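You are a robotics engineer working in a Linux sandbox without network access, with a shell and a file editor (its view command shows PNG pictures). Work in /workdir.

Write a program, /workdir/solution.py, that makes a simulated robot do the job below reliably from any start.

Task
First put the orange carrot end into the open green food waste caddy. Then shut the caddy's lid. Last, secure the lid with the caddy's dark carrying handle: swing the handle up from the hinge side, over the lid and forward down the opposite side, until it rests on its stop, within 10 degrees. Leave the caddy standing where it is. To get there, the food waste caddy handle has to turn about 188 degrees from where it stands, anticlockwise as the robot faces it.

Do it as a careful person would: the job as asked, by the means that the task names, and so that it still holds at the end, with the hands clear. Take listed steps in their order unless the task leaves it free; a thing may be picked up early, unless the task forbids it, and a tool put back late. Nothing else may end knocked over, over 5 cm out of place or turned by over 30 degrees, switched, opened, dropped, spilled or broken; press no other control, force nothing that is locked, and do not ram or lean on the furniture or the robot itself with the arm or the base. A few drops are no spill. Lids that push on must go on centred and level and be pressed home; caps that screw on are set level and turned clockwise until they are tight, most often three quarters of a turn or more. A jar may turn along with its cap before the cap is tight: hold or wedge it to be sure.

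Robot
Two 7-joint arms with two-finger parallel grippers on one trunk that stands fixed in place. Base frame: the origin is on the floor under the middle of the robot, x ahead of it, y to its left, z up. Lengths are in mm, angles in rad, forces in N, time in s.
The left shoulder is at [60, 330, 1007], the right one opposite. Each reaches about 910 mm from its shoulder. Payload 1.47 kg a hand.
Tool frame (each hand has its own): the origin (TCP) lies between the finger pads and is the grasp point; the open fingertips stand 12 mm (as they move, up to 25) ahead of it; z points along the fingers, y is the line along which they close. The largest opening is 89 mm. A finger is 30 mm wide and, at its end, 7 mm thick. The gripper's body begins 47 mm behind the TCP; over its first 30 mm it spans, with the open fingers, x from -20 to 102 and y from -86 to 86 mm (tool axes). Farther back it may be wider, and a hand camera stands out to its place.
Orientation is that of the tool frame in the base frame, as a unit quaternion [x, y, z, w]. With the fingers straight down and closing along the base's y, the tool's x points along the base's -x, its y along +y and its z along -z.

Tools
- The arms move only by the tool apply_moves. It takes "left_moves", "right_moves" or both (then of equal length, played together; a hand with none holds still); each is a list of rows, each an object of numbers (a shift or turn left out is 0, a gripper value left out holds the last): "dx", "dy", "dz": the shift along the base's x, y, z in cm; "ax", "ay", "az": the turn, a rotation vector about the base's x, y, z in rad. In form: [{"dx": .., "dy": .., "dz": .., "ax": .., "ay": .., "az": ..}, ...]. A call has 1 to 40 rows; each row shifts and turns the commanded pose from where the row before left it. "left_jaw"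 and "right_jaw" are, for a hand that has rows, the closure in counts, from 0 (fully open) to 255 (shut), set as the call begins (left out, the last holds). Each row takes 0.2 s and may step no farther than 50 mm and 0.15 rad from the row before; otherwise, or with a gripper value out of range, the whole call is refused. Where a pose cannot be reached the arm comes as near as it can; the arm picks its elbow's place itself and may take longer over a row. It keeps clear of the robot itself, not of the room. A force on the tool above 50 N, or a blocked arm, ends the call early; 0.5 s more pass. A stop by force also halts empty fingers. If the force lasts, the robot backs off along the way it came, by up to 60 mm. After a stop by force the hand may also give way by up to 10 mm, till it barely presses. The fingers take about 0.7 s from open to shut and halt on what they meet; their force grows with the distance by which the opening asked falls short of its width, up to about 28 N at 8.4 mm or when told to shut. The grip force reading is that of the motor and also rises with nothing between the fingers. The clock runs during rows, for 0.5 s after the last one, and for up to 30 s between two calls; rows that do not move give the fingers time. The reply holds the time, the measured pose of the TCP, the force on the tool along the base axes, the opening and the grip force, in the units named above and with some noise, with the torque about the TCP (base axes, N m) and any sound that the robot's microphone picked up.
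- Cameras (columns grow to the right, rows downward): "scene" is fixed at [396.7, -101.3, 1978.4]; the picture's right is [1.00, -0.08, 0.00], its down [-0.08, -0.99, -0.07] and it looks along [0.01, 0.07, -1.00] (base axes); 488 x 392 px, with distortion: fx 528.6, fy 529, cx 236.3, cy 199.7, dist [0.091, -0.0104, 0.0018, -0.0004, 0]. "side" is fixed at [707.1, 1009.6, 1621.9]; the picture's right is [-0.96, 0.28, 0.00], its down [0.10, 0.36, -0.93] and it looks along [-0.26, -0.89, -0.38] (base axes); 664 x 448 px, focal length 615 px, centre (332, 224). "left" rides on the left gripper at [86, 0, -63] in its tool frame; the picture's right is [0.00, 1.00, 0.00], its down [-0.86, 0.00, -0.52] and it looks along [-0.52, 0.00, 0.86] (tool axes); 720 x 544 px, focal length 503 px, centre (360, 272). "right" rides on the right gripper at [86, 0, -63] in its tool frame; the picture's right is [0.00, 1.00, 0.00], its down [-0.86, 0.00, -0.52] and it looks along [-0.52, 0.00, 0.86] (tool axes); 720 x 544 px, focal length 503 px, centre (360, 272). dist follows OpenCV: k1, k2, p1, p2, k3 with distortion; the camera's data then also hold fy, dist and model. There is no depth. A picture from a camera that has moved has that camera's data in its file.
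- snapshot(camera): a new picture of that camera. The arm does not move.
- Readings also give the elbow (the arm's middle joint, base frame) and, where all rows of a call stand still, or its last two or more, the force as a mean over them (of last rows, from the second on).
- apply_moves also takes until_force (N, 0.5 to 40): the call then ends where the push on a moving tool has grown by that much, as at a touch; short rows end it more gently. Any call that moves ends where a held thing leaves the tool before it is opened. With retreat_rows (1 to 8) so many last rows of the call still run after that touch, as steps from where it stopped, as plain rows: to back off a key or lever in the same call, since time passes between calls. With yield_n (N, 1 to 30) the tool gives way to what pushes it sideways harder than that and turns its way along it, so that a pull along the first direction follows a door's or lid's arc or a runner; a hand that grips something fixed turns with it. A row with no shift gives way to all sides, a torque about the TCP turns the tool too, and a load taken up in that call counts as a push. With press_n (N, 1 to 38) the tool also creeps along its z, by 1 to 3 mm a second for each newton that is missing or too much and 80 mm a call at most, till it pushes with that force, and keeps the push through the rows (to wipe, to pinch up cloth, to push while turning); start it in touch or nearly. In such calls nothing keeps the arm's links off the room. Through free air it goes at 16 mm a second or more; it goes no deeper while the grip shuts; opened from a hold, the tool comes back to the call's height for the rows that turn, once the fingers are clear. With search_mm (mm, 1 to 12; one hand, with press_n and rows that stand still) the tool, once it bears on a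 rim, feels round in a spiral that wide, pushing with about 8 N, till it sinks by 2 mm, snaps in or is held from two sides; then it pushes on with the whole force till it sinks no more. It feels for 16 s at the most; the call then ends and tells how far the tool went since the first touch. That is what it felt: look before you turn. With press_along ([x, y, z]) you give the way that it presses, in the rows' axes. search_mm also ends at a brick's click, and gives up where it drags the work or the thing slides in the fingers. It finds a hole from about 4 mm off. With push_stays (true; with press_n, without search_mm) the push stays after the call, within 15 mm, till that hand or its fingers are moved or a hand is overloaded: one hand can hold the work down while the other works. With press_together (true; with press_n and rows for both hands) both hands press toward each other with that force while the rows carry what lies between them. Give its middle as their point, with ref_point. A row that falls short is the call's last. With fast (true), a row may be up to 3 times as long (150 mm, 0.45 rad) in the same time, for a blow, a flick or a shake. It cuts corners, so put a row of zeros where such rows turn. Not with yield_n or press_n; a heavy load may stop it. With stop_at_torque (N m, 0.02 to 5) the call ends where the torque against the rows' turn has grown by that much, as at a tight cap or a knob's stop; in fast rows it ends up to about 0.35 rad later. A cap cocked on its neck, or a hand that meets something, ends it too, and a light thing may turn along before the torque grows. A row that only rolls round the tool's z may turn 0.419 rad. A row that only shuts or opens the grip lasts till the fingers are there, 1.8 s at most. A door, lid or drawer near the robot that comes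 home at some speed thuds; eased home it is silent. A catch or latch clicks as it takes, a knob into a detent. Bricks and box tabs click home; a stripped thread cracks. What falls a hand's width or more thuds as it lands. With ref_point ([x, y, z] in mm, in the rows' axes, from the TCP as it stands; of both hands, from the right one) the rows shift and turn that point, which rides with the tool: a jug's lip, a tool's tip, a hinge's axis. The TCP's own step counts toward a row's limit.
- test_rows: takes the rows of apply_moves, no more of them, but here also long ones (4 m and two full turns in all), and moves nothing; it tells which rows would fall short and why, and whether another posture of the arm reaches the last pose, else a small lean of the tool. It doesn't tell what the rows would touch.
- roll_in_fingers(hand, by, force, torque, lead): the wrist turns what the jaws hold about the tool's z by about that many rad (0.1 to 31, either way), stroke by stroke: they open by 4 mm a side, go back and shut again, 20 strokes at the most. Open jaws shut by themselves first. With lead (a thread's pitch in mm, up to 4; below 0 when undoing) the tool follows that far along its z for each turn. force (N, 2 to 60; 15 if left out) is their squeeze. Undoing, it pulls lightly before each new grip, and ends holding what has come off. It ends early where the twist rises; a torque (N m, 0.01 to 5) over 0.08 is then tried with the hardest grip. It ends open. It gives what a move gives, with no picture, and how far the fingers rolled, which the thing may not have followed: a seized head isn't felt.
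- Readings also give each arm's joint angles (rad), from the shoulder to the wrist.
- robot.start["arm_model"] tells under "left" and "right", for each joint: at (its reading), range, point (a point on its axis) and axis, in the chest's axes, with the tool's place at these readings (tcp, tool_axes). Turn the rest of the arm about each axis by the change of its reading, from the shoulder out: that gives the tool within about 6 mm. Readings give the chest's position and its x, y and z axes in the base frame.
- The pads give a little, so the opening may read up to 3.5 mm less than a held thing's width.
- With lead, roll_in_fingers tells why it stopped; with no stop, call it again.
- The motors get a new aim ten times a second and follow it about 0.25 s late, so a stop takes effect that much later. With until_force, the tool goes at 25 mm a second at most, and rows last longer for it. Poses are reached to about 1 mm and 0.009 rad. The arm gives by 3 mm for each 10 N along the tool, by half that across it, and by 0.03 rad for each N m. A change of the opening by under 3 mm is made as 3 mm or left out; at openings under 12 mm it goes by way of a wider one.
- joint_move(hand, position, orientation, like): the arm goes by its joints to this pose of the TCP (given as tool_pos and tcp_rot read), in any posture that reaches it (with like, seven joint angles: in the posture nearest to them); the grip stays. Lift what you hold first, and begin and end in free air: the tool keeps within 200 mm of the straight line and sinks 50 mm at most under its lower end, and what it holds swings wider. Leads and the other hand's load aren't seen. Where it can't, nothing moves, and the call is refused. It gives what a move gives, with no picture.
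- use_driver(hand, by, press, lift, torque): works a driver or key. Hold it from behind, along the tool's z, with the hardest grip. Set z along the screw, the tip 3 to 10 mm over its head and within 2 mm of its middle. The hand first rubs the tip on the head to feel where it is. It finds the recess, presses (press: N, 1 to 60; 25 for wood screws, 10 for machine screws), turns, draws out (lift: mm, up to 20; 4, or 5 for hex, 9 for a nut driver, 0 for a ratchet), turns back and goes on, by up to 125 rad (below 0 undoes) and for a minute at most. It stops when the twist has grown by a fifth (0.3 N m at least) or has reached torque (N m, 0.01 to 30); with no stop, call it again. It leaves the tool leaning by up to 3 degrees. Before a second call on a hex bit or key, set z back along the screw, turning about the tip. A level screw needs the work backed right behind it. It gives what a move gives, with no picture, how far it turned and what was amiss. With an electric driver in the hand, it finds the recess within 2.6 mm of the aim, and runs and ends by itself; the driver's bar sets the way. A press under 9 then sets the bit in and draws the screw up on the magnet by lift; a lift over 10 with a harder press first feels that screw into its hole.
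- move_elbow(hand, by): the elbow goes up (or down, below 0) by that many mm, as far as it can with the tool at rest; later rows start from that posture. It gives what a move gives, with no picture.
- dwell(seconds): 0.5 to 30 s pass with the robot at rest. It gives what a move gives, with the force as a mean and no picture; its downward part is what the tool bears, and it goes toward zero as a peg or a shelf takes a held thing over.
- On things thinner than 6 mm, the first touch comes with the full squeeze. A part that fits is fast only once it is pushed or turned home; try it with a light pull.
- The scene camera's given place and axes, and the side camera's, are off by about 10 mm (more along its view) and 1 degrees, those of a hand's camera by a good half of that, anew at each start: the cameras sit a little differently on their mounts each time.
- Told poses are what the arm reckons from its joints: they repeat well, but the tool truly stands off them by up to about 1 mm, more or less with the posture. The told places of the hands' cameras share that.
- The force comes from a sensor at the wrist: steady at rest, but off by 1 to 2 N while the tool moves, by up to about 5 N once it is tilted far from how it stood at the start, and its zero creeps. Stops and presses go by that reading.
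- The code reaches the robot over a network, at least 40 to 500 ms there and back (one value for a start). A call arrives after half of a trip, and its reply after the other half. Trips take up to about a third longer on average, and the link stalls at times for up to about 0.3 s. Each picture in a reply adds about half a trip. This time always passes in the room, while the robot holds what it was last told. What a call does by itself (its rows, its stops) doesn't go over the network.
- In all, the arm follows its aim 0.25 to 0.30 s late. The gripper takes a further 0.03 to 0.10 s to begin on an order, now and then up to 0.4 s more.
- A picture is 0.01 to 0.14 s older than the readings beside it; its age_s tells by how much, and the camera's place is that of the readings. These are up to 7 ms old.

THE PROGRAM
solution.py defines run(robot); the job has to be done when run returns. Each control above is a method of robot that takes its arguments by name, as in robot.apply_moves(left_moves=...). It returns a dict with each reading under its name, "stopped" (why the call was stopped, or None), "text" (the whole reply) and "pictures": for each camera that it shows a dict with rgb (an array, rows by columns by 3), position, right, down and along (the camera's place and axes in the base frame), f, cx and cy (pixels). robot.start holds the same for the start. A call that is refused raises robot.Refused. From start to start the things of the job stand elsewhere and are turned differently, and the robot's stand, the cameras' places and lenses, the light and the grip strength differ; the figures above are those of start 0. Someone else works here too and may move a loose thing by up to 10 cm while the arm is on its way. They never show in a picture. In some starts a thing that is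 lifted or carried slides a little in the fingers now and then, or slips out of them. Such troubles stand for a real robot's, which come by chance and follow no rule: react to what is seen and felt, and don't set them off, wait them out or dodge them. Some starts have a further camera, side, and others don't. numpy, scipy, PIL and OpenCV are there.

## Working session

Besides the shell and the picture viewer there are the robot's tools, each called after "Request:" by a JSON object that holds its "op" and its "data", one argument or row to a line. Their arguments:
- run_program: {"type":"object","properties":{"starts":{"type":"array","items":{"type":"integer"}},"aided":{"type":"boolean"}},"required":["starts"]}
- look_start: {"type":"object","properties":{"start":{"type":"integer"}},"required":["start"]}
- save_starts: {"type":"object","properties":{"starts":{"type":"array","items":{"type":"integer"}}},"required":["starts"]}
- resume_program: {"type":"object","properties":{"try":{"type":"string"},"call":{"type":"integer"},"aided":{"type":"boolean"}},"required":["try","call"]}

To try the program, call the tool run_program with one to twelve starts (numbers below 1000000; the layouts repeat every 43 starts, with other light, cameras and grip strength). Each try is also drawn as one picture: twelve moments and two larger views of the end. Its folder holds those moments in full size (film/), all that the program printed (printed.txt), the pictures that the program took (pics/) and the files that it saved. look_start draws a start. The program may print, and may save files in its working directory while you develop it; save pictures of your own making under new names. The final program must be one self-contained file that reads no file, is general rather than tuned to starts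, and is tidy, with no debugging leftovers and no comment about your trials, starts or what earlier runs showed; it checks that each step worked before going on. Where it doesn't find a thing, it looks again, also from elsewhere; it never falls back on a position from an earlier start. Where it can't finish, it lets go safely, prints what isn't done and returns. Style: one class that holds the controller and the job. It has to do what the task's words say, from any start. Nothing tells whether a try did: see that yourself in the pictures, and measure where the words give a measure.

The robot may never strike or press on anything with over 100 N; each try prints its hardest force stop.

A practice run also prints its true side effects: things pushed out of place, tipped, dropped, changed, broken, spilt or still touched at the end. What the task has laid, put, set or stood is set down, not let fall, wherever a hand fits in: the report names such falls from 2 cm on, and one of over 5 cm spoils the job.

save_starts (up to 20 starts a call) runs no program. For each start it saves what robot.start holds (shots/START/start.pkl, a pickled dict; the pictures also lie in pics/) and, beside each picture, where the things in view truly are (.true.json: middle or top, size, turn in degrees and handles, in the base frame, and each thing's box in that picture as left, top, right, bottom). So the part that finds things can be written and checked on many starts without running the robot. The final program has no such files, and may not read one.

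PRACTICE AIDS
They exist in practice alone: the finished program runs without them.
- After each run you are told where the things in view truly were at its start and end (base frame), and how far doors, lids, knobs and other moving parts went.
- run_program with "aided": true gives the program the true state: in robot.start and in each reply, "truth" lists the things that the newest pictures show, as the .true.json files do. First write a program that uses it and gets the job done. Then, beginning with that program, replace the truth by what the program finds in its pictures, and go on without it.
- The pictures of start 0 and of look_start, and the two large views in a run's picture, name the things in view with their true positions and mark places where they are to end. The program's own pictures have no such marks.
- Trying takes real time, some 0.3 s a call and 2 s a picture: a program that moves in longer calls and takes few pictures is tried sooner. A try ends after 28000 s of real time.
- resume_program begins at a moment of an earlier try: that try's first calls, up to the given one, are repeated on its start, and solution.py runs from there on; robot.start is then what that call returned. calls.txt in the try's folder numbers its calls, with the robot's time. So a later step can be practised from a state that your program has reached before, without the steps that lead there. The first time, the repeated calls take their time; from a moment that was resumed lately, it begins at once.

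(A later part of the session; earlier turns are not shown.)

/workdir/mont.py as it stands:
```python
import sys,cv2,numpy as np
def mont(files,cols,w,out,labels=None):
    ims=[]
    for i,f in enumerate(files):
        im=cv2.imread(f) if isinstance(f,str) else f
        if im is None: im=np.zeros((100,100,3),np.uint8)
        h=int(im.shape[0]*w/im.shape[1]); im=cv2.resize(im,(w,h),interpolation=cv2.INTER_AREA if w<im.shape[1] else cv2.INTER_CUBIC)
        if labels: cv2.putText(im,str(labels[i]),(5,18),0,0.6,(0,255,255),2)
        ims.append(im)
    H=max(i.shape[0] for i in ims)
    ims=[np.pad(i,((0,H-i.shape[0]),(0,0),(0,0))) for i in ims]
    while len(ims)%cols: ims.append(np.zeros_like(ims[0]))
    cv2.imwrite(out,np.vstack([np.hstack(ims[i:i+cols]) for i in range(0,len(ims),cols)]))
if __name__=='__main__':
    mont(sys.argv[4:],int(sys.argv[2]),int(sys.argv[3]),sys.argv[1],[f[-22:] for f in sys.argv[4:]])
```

View /workdir/view/sc0.png

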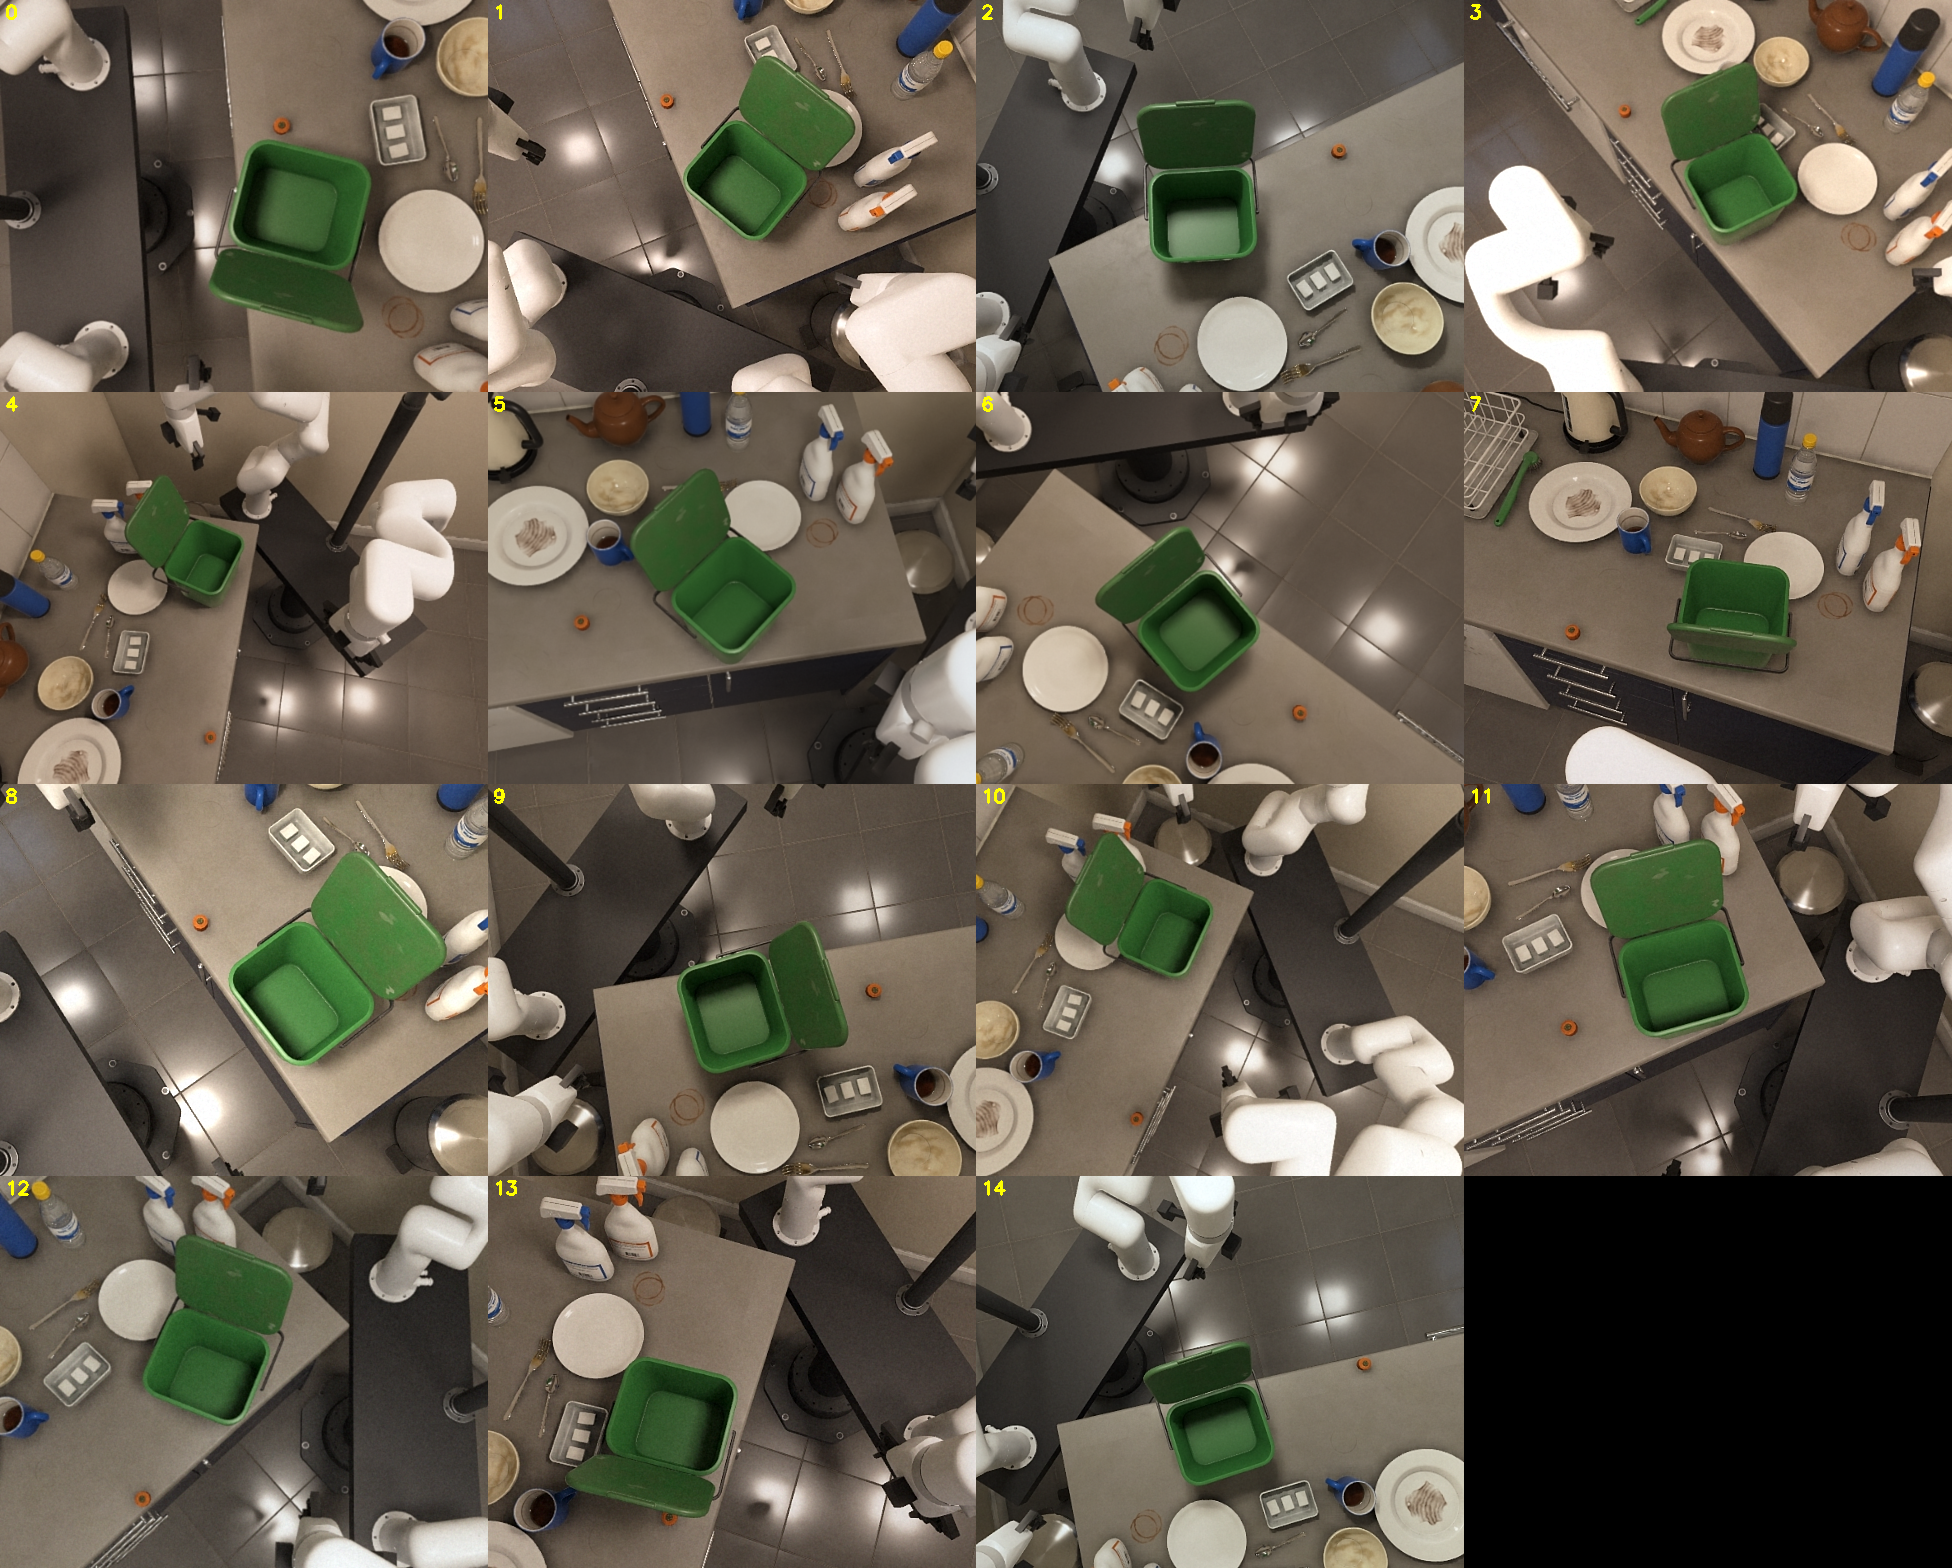

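View /workdir/view/sc1.png

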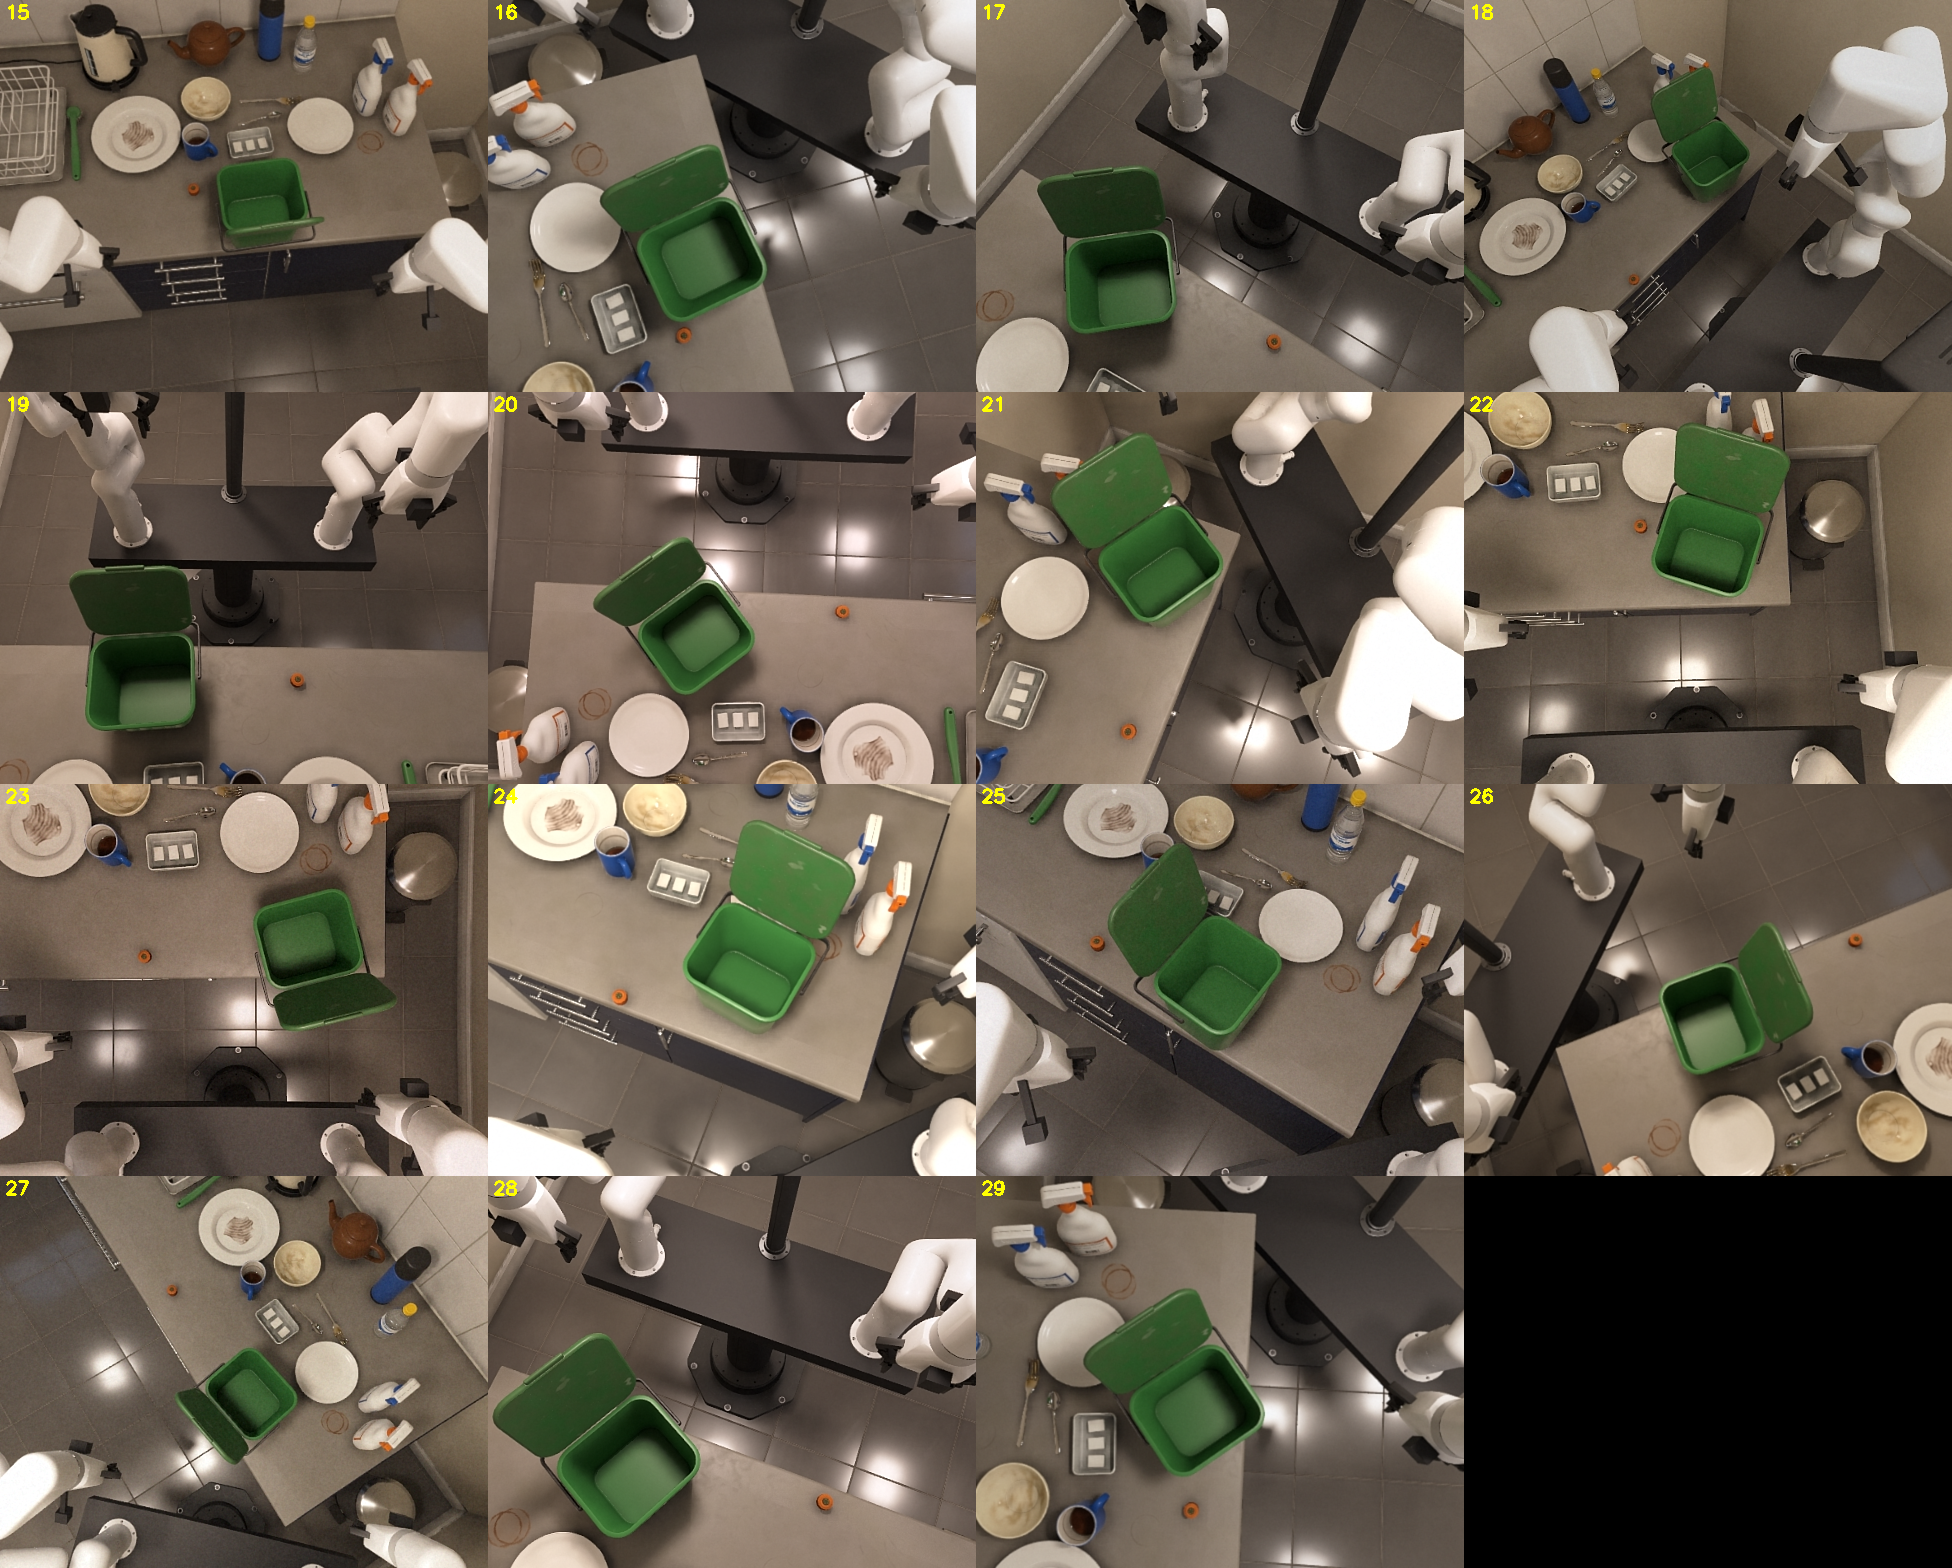

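View /workdir/view/sd0.png

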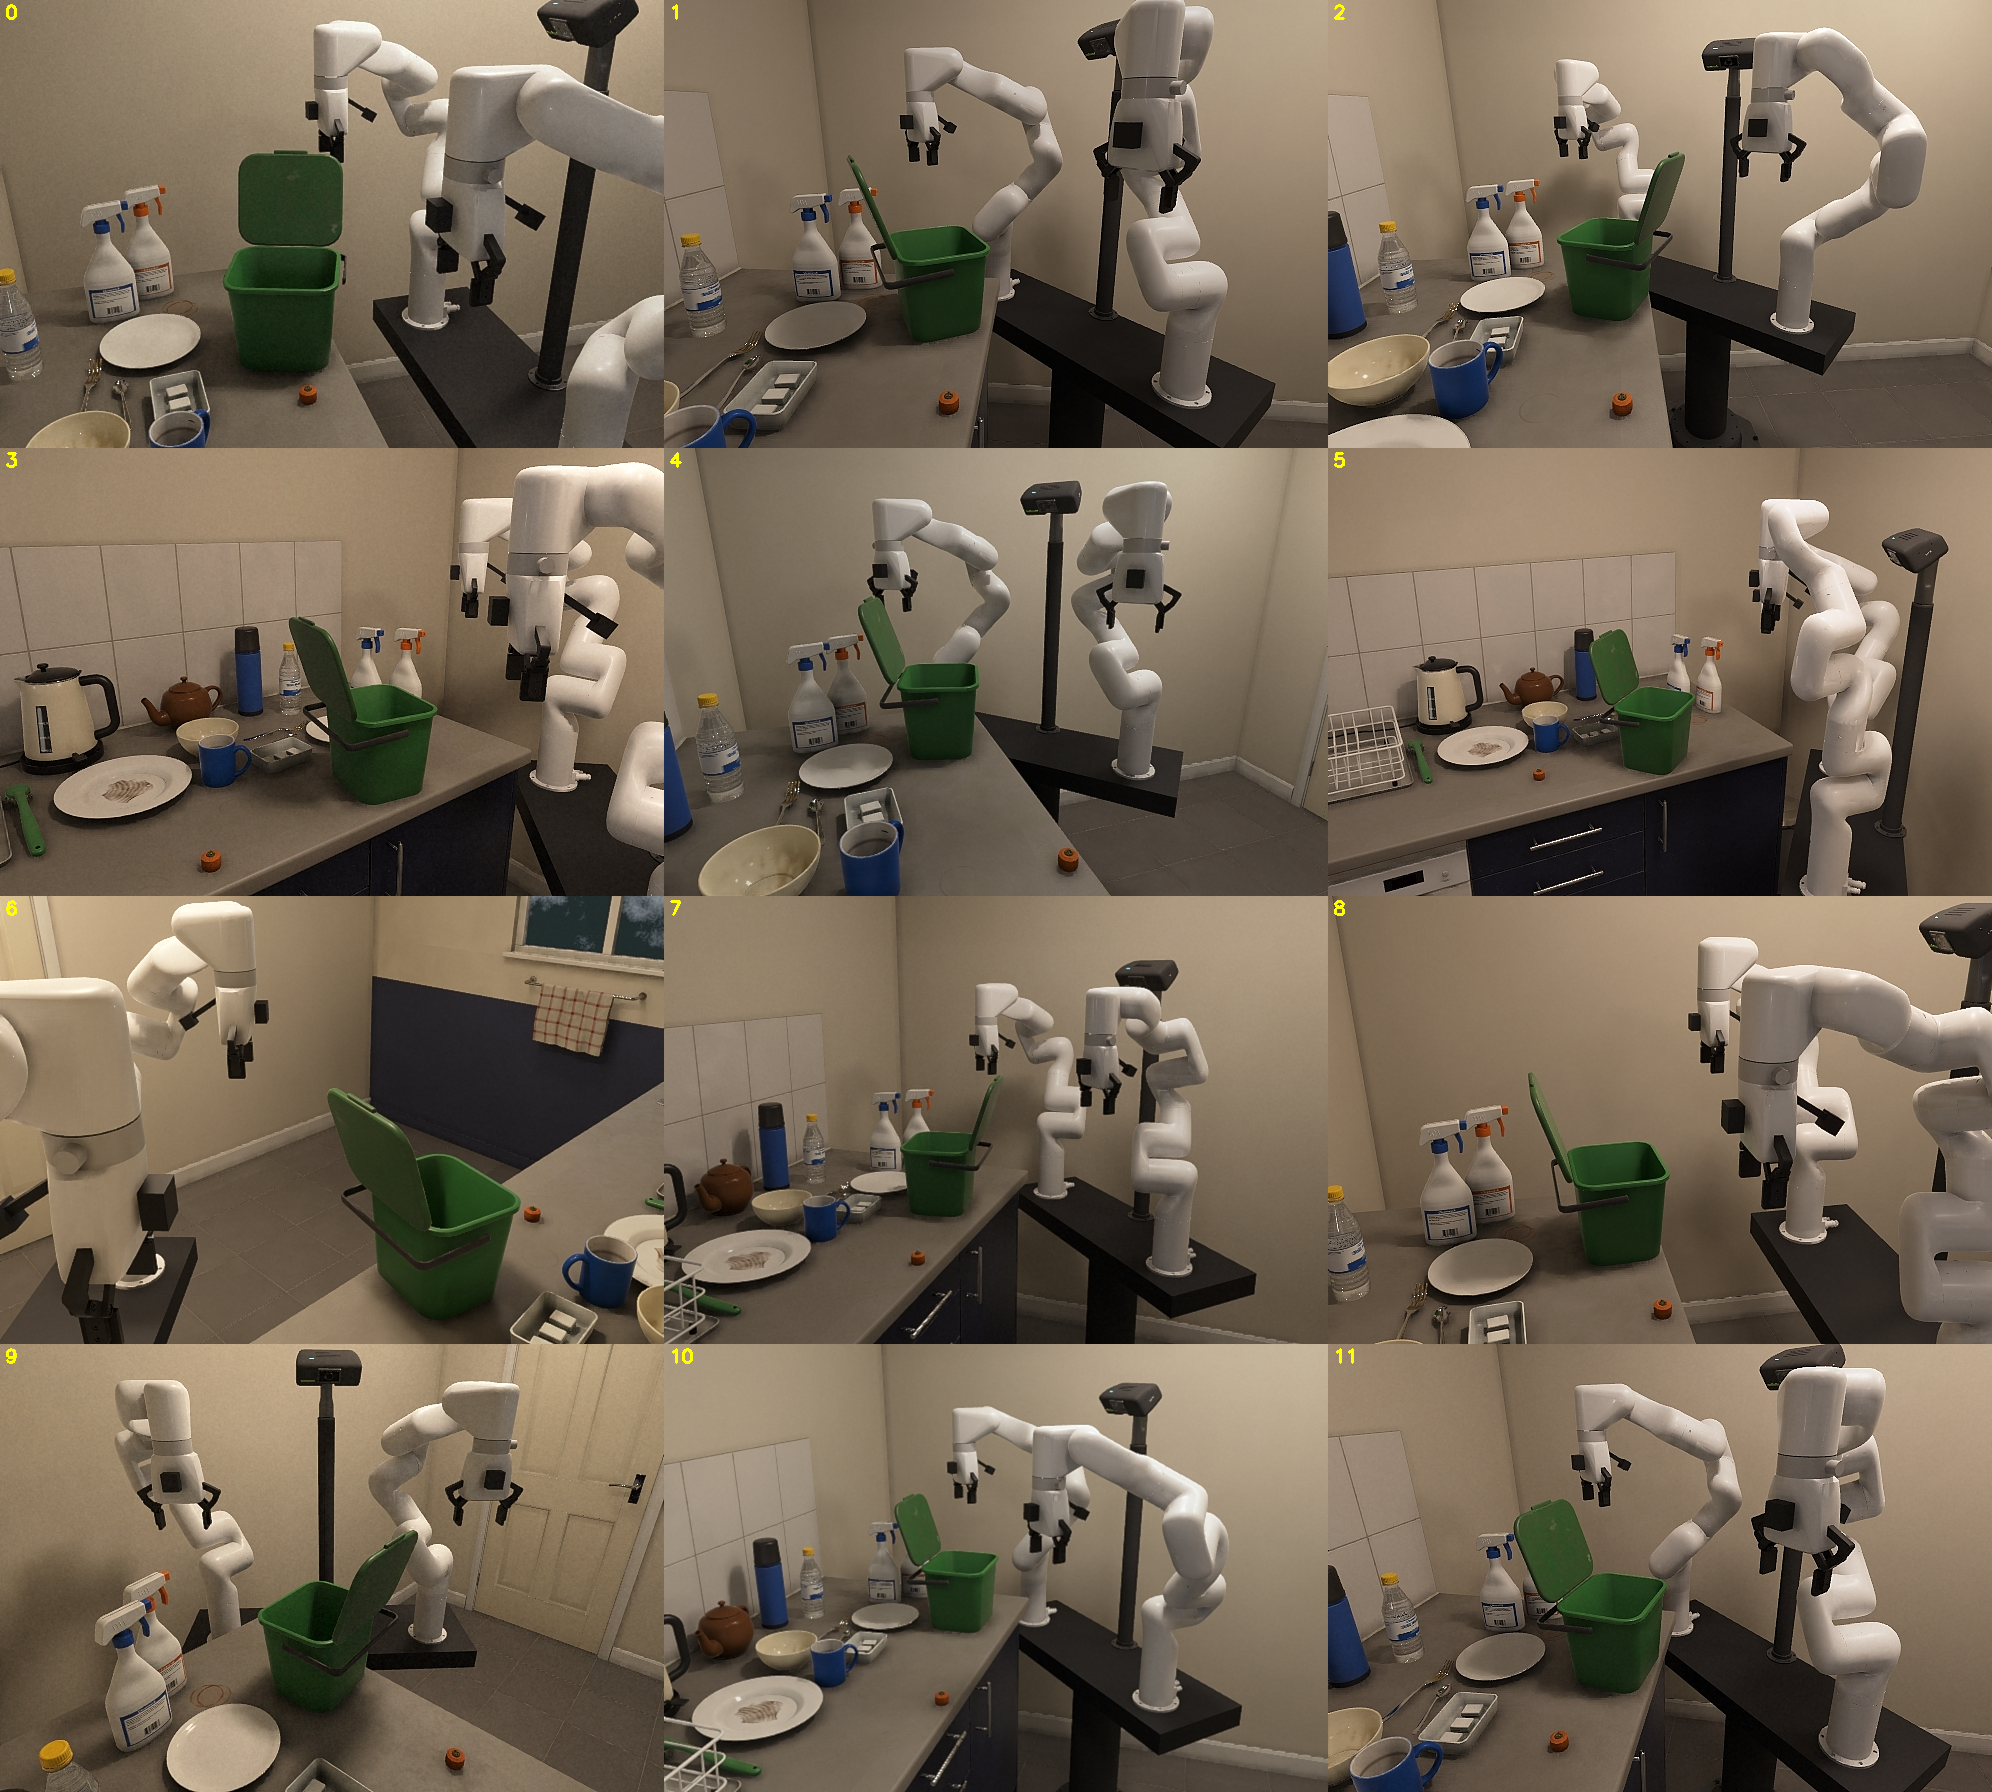

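```bash
cd /workdir; python3 -c "
import cv2,json,numpy as np
from mont import mont
ims=[]
for s in [1,2,3,6,8,9]:
    im=cv2.imread(f'shots/{s}/pics/000_side.png')
    T=[t['box'] for t in json.load(open(f'shots/{s}/pics/000_side.true.json'))['things'] if 'caddy' in t['name']]
    T=np.array(T);l,t=T[:,:2].min(0)-15;r,b=T[:,2:].max(0)+15
    cx,cy=(l+r)//2,(t+b)//2;h=max(r-l,b-t)//2
    c=im[max(cy-h,0):cy+h,max(cx-h,0):cx+h]
    ims.append((255*(c/255.)**0.6).astype(np.uint8))
mont(ims,3,640,'view/z.png',[1,2,3,6,8,9])
ims=[]
for s,b in [(6,(0,0,300,448)),(0,(400,40,600,320)),(1,(400,0,580,230)),(8,(340,20,560,300))]:
    im=cv2.imread(f'shots/{s}/pics/000_side.png')[b[1]:b[3],b[0]:b[2]]
    ims.append((255*(im/255.)**0.7).astype(np.uint8))
mont(ims,4,480,'view/z2.png')
"
```

```text
(no output)
```

View /workdir/view/z.png

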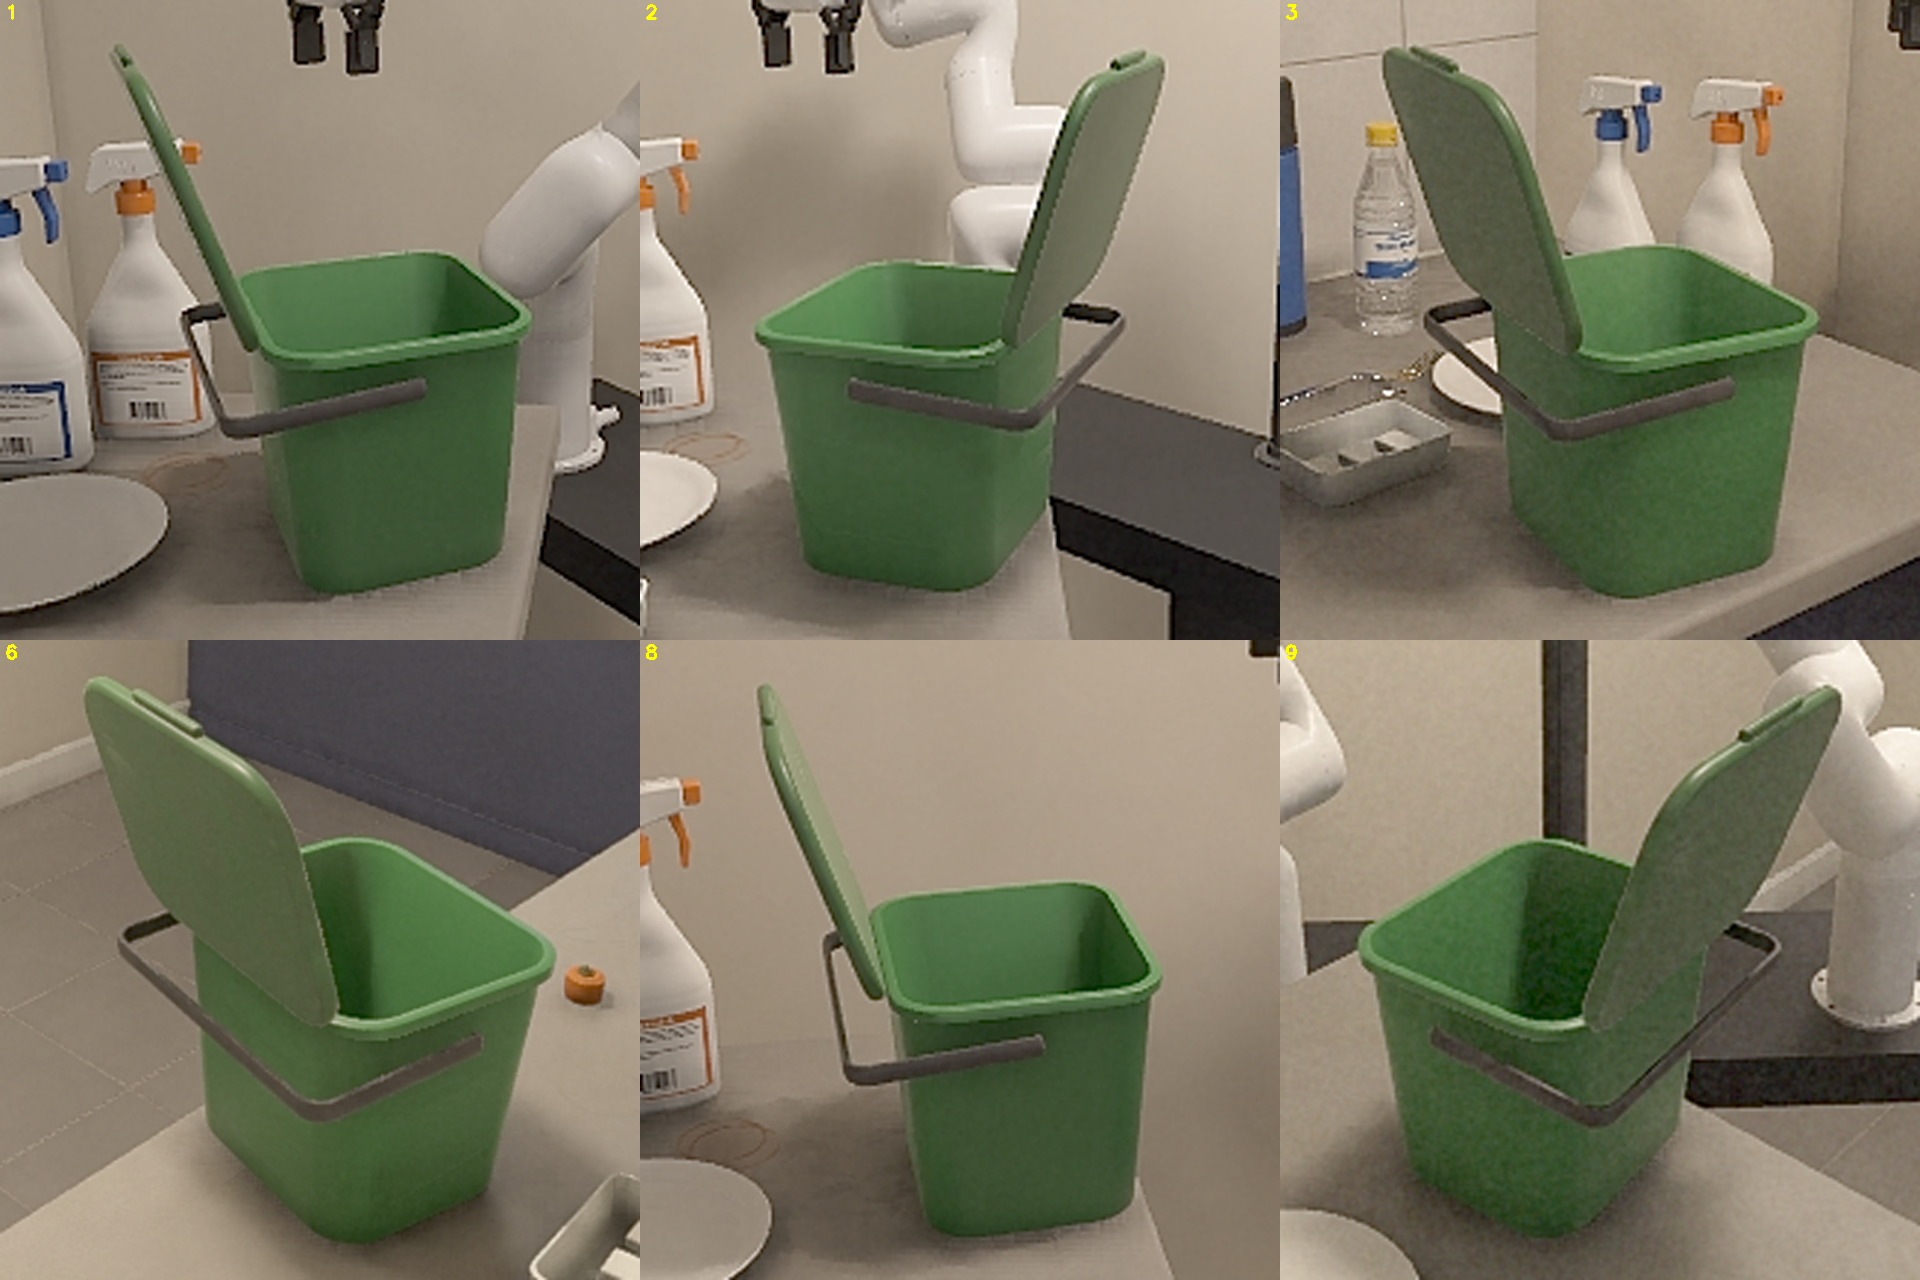

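View /workdir/view/z2.png

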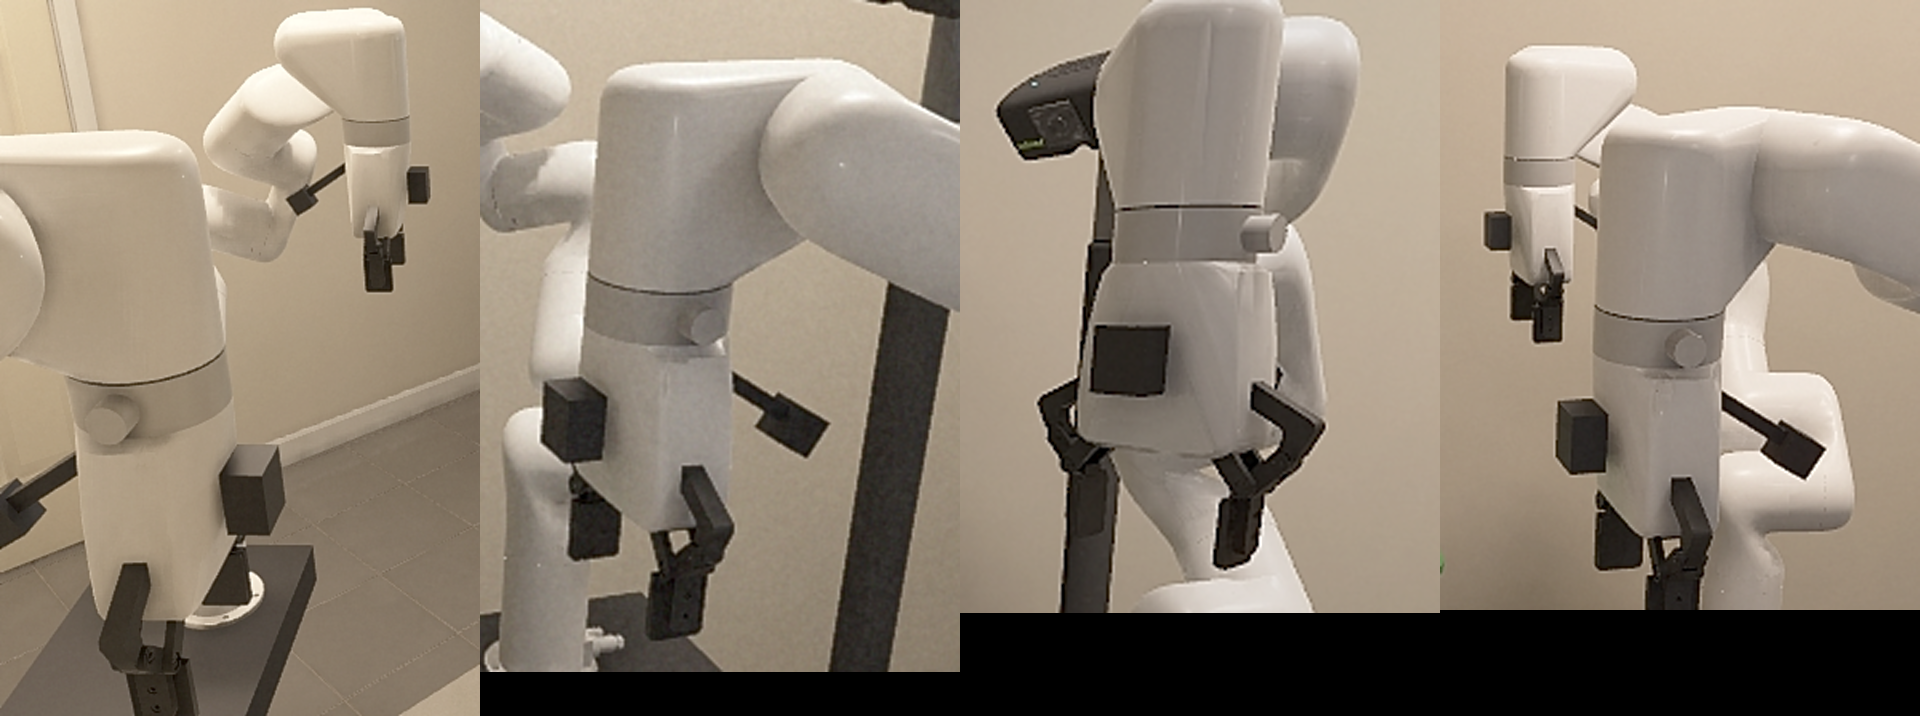

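```bash
cd /workdir; cat > lib.py <<'E'
import numpy as np, math, pickle
from scipy.spatial.transform import Rotation as Ro
np.set_printoptions(precision=3,suppress=True,linewidth=200)
def rv(v): return Ro.from_rotvec(v).as_matrix()
def lg(R): return Ro.from_matrix(R).as_rotvec()
def unit(v): v=np.asarray(v,float); return v/np.linalg.norm(v)
def frame(z,y):
    z=unit(z); y=np.asarray(y,float); y=unit(y-z*(y@z)); return np.column_stack([np.cross(y,z),y,z])
class Arm:
    def __init__(s,start,h):
        m=start['arm_model'][h]; s.at=np.array(m['at']); s.rng=np.array(m['range'])
        c=np.array(start['chest position']);
        s.P=np.array(m['point'])+c; s.A=np.array(m['axis']); s.A/=np.linalg.norm(s.A,axis=1)[:,None]
        s.tcp=np.array(m['tcp'])+c; s.R=np.array(m['tool_axes']).T
    def fk(s,q):
        R=np.eye(3);t=np.zeros(3);P=[];A=[];F=[]
        for i in range(7):
            p=R@s.P[i]+t;a=R@s.A[i];P.append(p);A.append(a)
            Q=rv(a*(q[i]-s.at[i]));R=Q@R;t=Q@(t-p)+p;F.append((R,t))
        return R@s.tcp+t,R@s.R,np.array(P),np.array(A),F
    def jac(s,q):
        p,R,P,A,F=s.fk(q)
        return p,R,np.vstack([np.cross(A,p-P).T,A.T])
    def ik(s,p,R,q,it=60):
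        q=np.array(q,float)
        for _ in range(it):
            pp,RR,J=s.jac(q);e=np.r_[(p-pp)/300,lg(R@RR.T)];J=J.copy();J[:3]/=300
            if np.linalg.norm(e)<1e-4:return q,True
            d=J.T@np.linalg.solve(J@J.T+1e-4*np.eye(6),e);d*=min(1,.3/np.abs(d).max());q=np.clip(q+d,s.rng[:,0],s.rng[:,1])
        return q,False
class H:
    def __init__(s,robot):
        s.r=robot;s.last=robot.start;s.log=[]
    def pose(s,h): return np.array(s.last[h+'_tool_pos']),Ro.from_quat(s.last[h+'_tcp_rot']).as_matrix()
    def q(s,h): return np.array(s.last[h+'_joint angles'])
    def rows(s,h,poses,mm=30,rad=.12):
        p,R=s.pose(h);rows=[]
        for p2,R2 in poses:
            d=np.array(p2)-p;w=lg(R2@R.T);n=max(1,math.ceil(max(np.linalg.norm(d)/mm,np.linalg.norm(w)/rad)))
            rows+=[dict(zip('dx dy dz ax ay az'.split(),map(float,np.r_[d/10,w]/n)))]*n;p,R=np.array(p2),R2
        return rows
    def go(s,h,poses,jaw=None,mm=30,rad=.12,still=0,say=True,**k):
        rows=s.rows(h,poses,mm,rad)+[{'dx':0.}]*still
        for i in range(0,len(rows),40):
            a={h+'_moves':rows[i:i+40]}
            if jaw is not None:a[h+'_jaw']=jaw
            s.last=s.r.apply_moves(**a,**k);s.log.append({k:v for k,v in s.last.items() if k!='pictures'})
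            if s.last['stopped']:break
        if say:s.say(h)
        return s.last
    def say(s,h,tag=''):
        L=s.last
        print(tag,h,'t',L['clock'],'p',L[h+'_tool_pos'],'F',L[h+'_ft_force'],'M',L[h+'_moment'],'w',L[h+'_grip_width'],L[h+'_finger_force'],'stop',L['stopped'],{k:v for k,v in L.items() if 'sound' in k})
    def jm(s,h,p,R,like=None):
        k={} if like is None else {'like':[float(x) for x in like]}
        s.last=s.r.joint_move(hand=h,position=[float(x) for x in p],orientation=[float(x) for x in Ro.from_matrix(R).as_quat()],**k);return s.last
def truth(rep,name):
    T=rep.get('truth')
    if isinstance(T,dict):T=T['things']
    for t in T or []:
        if t['name']==name:return t
E
cat > solution.py <<'E'
import sys; sys.path.insert(0,'/workdir')
from lib import *
def run(robot):
    print([a for a in dir(robot) if not a.startswith('_')])
    print(robot.start.keys()); print(str(robot.start['truth'])[:300])
    h=H(robot);A={k:Arm(robot.start,k) for k in('left','right')}
    p,R=h.pose('left')
    r=robot.test_rows(left_moves=[{'dx':10.},{'dx':20.},{'dx':30.}]);print(r)
    q0=h.q('left')
    tg=[(p+[100,-100,100],R),(p+[200,-300,150],R),(p+[200,-300,150],rv([0,0,1.2])@R),(p+[300,0,0],rv([0,-.6,0])@R),(p,R)]
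    for t in tg:
        q=h.q('left');p1,R1=h.pose('left')
        r=h.go('left',[t]);print(r.keys(), list(r.get('pictures',{})))
        for u in np.linspace(0,1,30): q,ok=A['left'].ik(p1+(t[0]-p1)*u,rv(lg(t[1]@R1.T)*u)@R1,q)
        print(' pred',q,'\n real',h.q('left'),A['left'].fk(h.q('left'))[0],r['left_elbow'])
    print(r['text'])
    r=robot.snapshot(camera='scene');print(r.keys(),r['text'])
    h.last=robot.move_elbow(hand='left',by=-60);print(h.last['text'])
    h.go('left',[(p+[0,0,20],R)]);print(h.q('left'))
    h.go('left',[(p,R)],still=10);print(h.q('left'))
    h.jm('left',p,R,q0);print(h.last['text'])
E
```

```text
(no output)
```

Request:
{"op": "run_program", "data": {
  "starts": [0],
  "aided": true
}}

```text
start 0: the program ran to its end; ended at 17 s after 11 calls; force stops 0; side effects: none; picture: runs/003_start0/film.png
truly, at the start (base frame, mm): carrot end middle [496.0, 112.0, 912.0], turned -164.0 degrees; food waste caddy middle [499.0, -57.0, 994.0], turned 161.0 degrees; food waste caddy lid middle [457.0, -180.0, 1179.0], turned to 108.0 degrees (shut 0.0, open 108.0); food waste caddy handle middle [469.0, -146.0, 1053.0], turned to -94.0 degrees (shut -94.0, open 94.0); spray bottle trigger middle [724.0, -376.0, 1125.0], turned to -0.0 degrees (shut 0.0, open 20.0)
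truly, at the end (base frame, mm): carrot end middle [496.0, 112.0, 912.0], turned -164.0 degrees; food waste caddy middle [499.0, -57.0, 994.0], turned 161.0 degrees; food waste caddy lid middle [457.0, -180.0, 1179.0], turned to 108.0 degrees (shut 0.0, open 108.0); food waste caddy handle middle [469.0, -146.0, 1053.0], turned to -94.0 degrees (shut -94.0, open 94.0); spray bottle trigger middle [724.0, -376.0, 1125.0], turned to -0.0 degrees (shut 0.0, open 20.0)
truly, parts that move: food waste caddy lid turns from 0 (shut) to 108 (open) degrees: 108 at the start, 108 to 108 on the way, 108 at the end; food waste caddy handle turns from -94 (shut) to 94 (open) degrees: -94 at the start, -94 to -94 on the way, -94 at the end; spray bottle trigger turns from 0 (shut) to 20 (open) degrees: -0 at the start, -0 to -0 on the way, -0 at the end
t_force: [0.5, 0.3, 0.2]
left_moment: [-0.02, 0.09, -0.01]
left_grip_width: 88.8
left_finger_force: 0.0
left_joint angles: [0.798, -0.634, -0.4, 1.747, -0.262, 1.97, -2.777]
left_elbow: [-18.9, 440.0, 1272.1]
right_tool_pos: [326.9, -329.5, 1229.3]
right_tcp_rot: [-0.002, 1.0, -0.001, -0.001]
right_ft_force: [0.2, 0.2, -0.1]
right_moment: [-0.02, 0.02, -0.01]
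right_grip_width: 88.8
right_finger_force: 0.1
right_joint angles: [1.005, -0.684, -0.482, 1.733, -0.33, 2.014, -2.669]
right_elbow: [1.1, -468.9, 1262.9]
left joints allow a turn about the tool's z of: [1.396, -6.283]
chest position: [0.0, 0.0, 1006.7]
chest axes: [[1.0, 0.0, 0.0], [0.0, 1.0, 0.0], [0.0, 0.0, 1.0]]
dict_keys(['stopped', 'text', 'taken', 'truth', 'pictures']) taken
clock: 11.7
left_tool_pos: [326.8, 330.0, 1230.2]
left_tcp_rot: [-0.001, 1.0, 0.002, 0.003]
left_ft_force: [0.2, -0.1, 0.0]
left_moment: [0.0, 0.02, 0.0]
left_grip_width: 88.8
left_finger_force: 0.0
left_joint angles: [1.66, -0.962, -0.557, 1.679, -0.602, 2.251, -2.231]
left_elbow: [106.9, 542.1, 1211.0]
right_tool_pos: [326.9, -329.6, 1229.2]
right_tcp_rot: [-0.002, 1.0, -0.001, 0.0]
right_ft_force: [0.1, 0.3, -0.2]
right_moment: [-0.04, 0.01, -0.01]
right_grip_width: 88.8
right_finger_force: 0.0
right_joint angles: [1.005, -0.684, -0.48, 1.733, -0.332, 2.014, -2.669]
right_elbow: [-0.0, -469.1, 1262.9]
chest position: [0.1, 0.0, 1006.7]
chest axes: [[1.0, -0.0001, -0.0001], [0.0001, 1.0, 0.0], [0.0001, 0.0, 1.0]]
 left t 12.6 p [326.9, 330.1, 1249.1] F [-0.1, -0.3, -0.2] M [0.04, -0.02, -0.01] w 88.8 0.0 stop None {}
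[ 1.672 -0.906 -0.567  1.583 -0.586  2.285 -2.253]
 left t 15.4 p [327.3, 330.0, 1229.8] F [-0.1, -0.1, 0.1] M [0.01, -0.02, -0.01] w 88.8 0.0 stop None {}
[ 1.653 -0.958 -0.56   1.679 -0.6    2.246 -2.243]
clock: 17.2
left_tool_pos: [327.2, 329.9, 1229.2]
left_tcp_rot: [0.001, 1.0, -0.001, -0.001]
left_ft_force: [0.1, -0.1, 0.1]
left_moment: [0.01, 0.02, -0.01]
left_grip_width: 88.8
left_finger_force: 0.1
left_joint angles: [0.862, -0.642, -0.433, 1.738, -0.276, 1.986, -2.749]
left_elbow: [-12.9, 449.1, 1269.9]
right_tool_pos: [327.0, -329.6, 1229.2]
right_tcp_rot: [-0.002, 1.0, -0.001, -0.001]
right_ft_force: [0.2, 0.4, 0.3]
right_moment: [-0.07, 0.04, 0.0]
right_grip_width: 88.8
right_finger_force: 0.2
right_joint angles: [1.005, -0.684, -0.482, 1.733, -0.33, 2.014, -2.669]
right_elbow: [1.0, -468.8, 1262.9]
chest position: [0.0, 0.0, 1006.7]
chest axes: [[1.0, 0.0, 0.0], [0.0, 1.0, 0.0], [0.0, 0.0, 1.0]]
```

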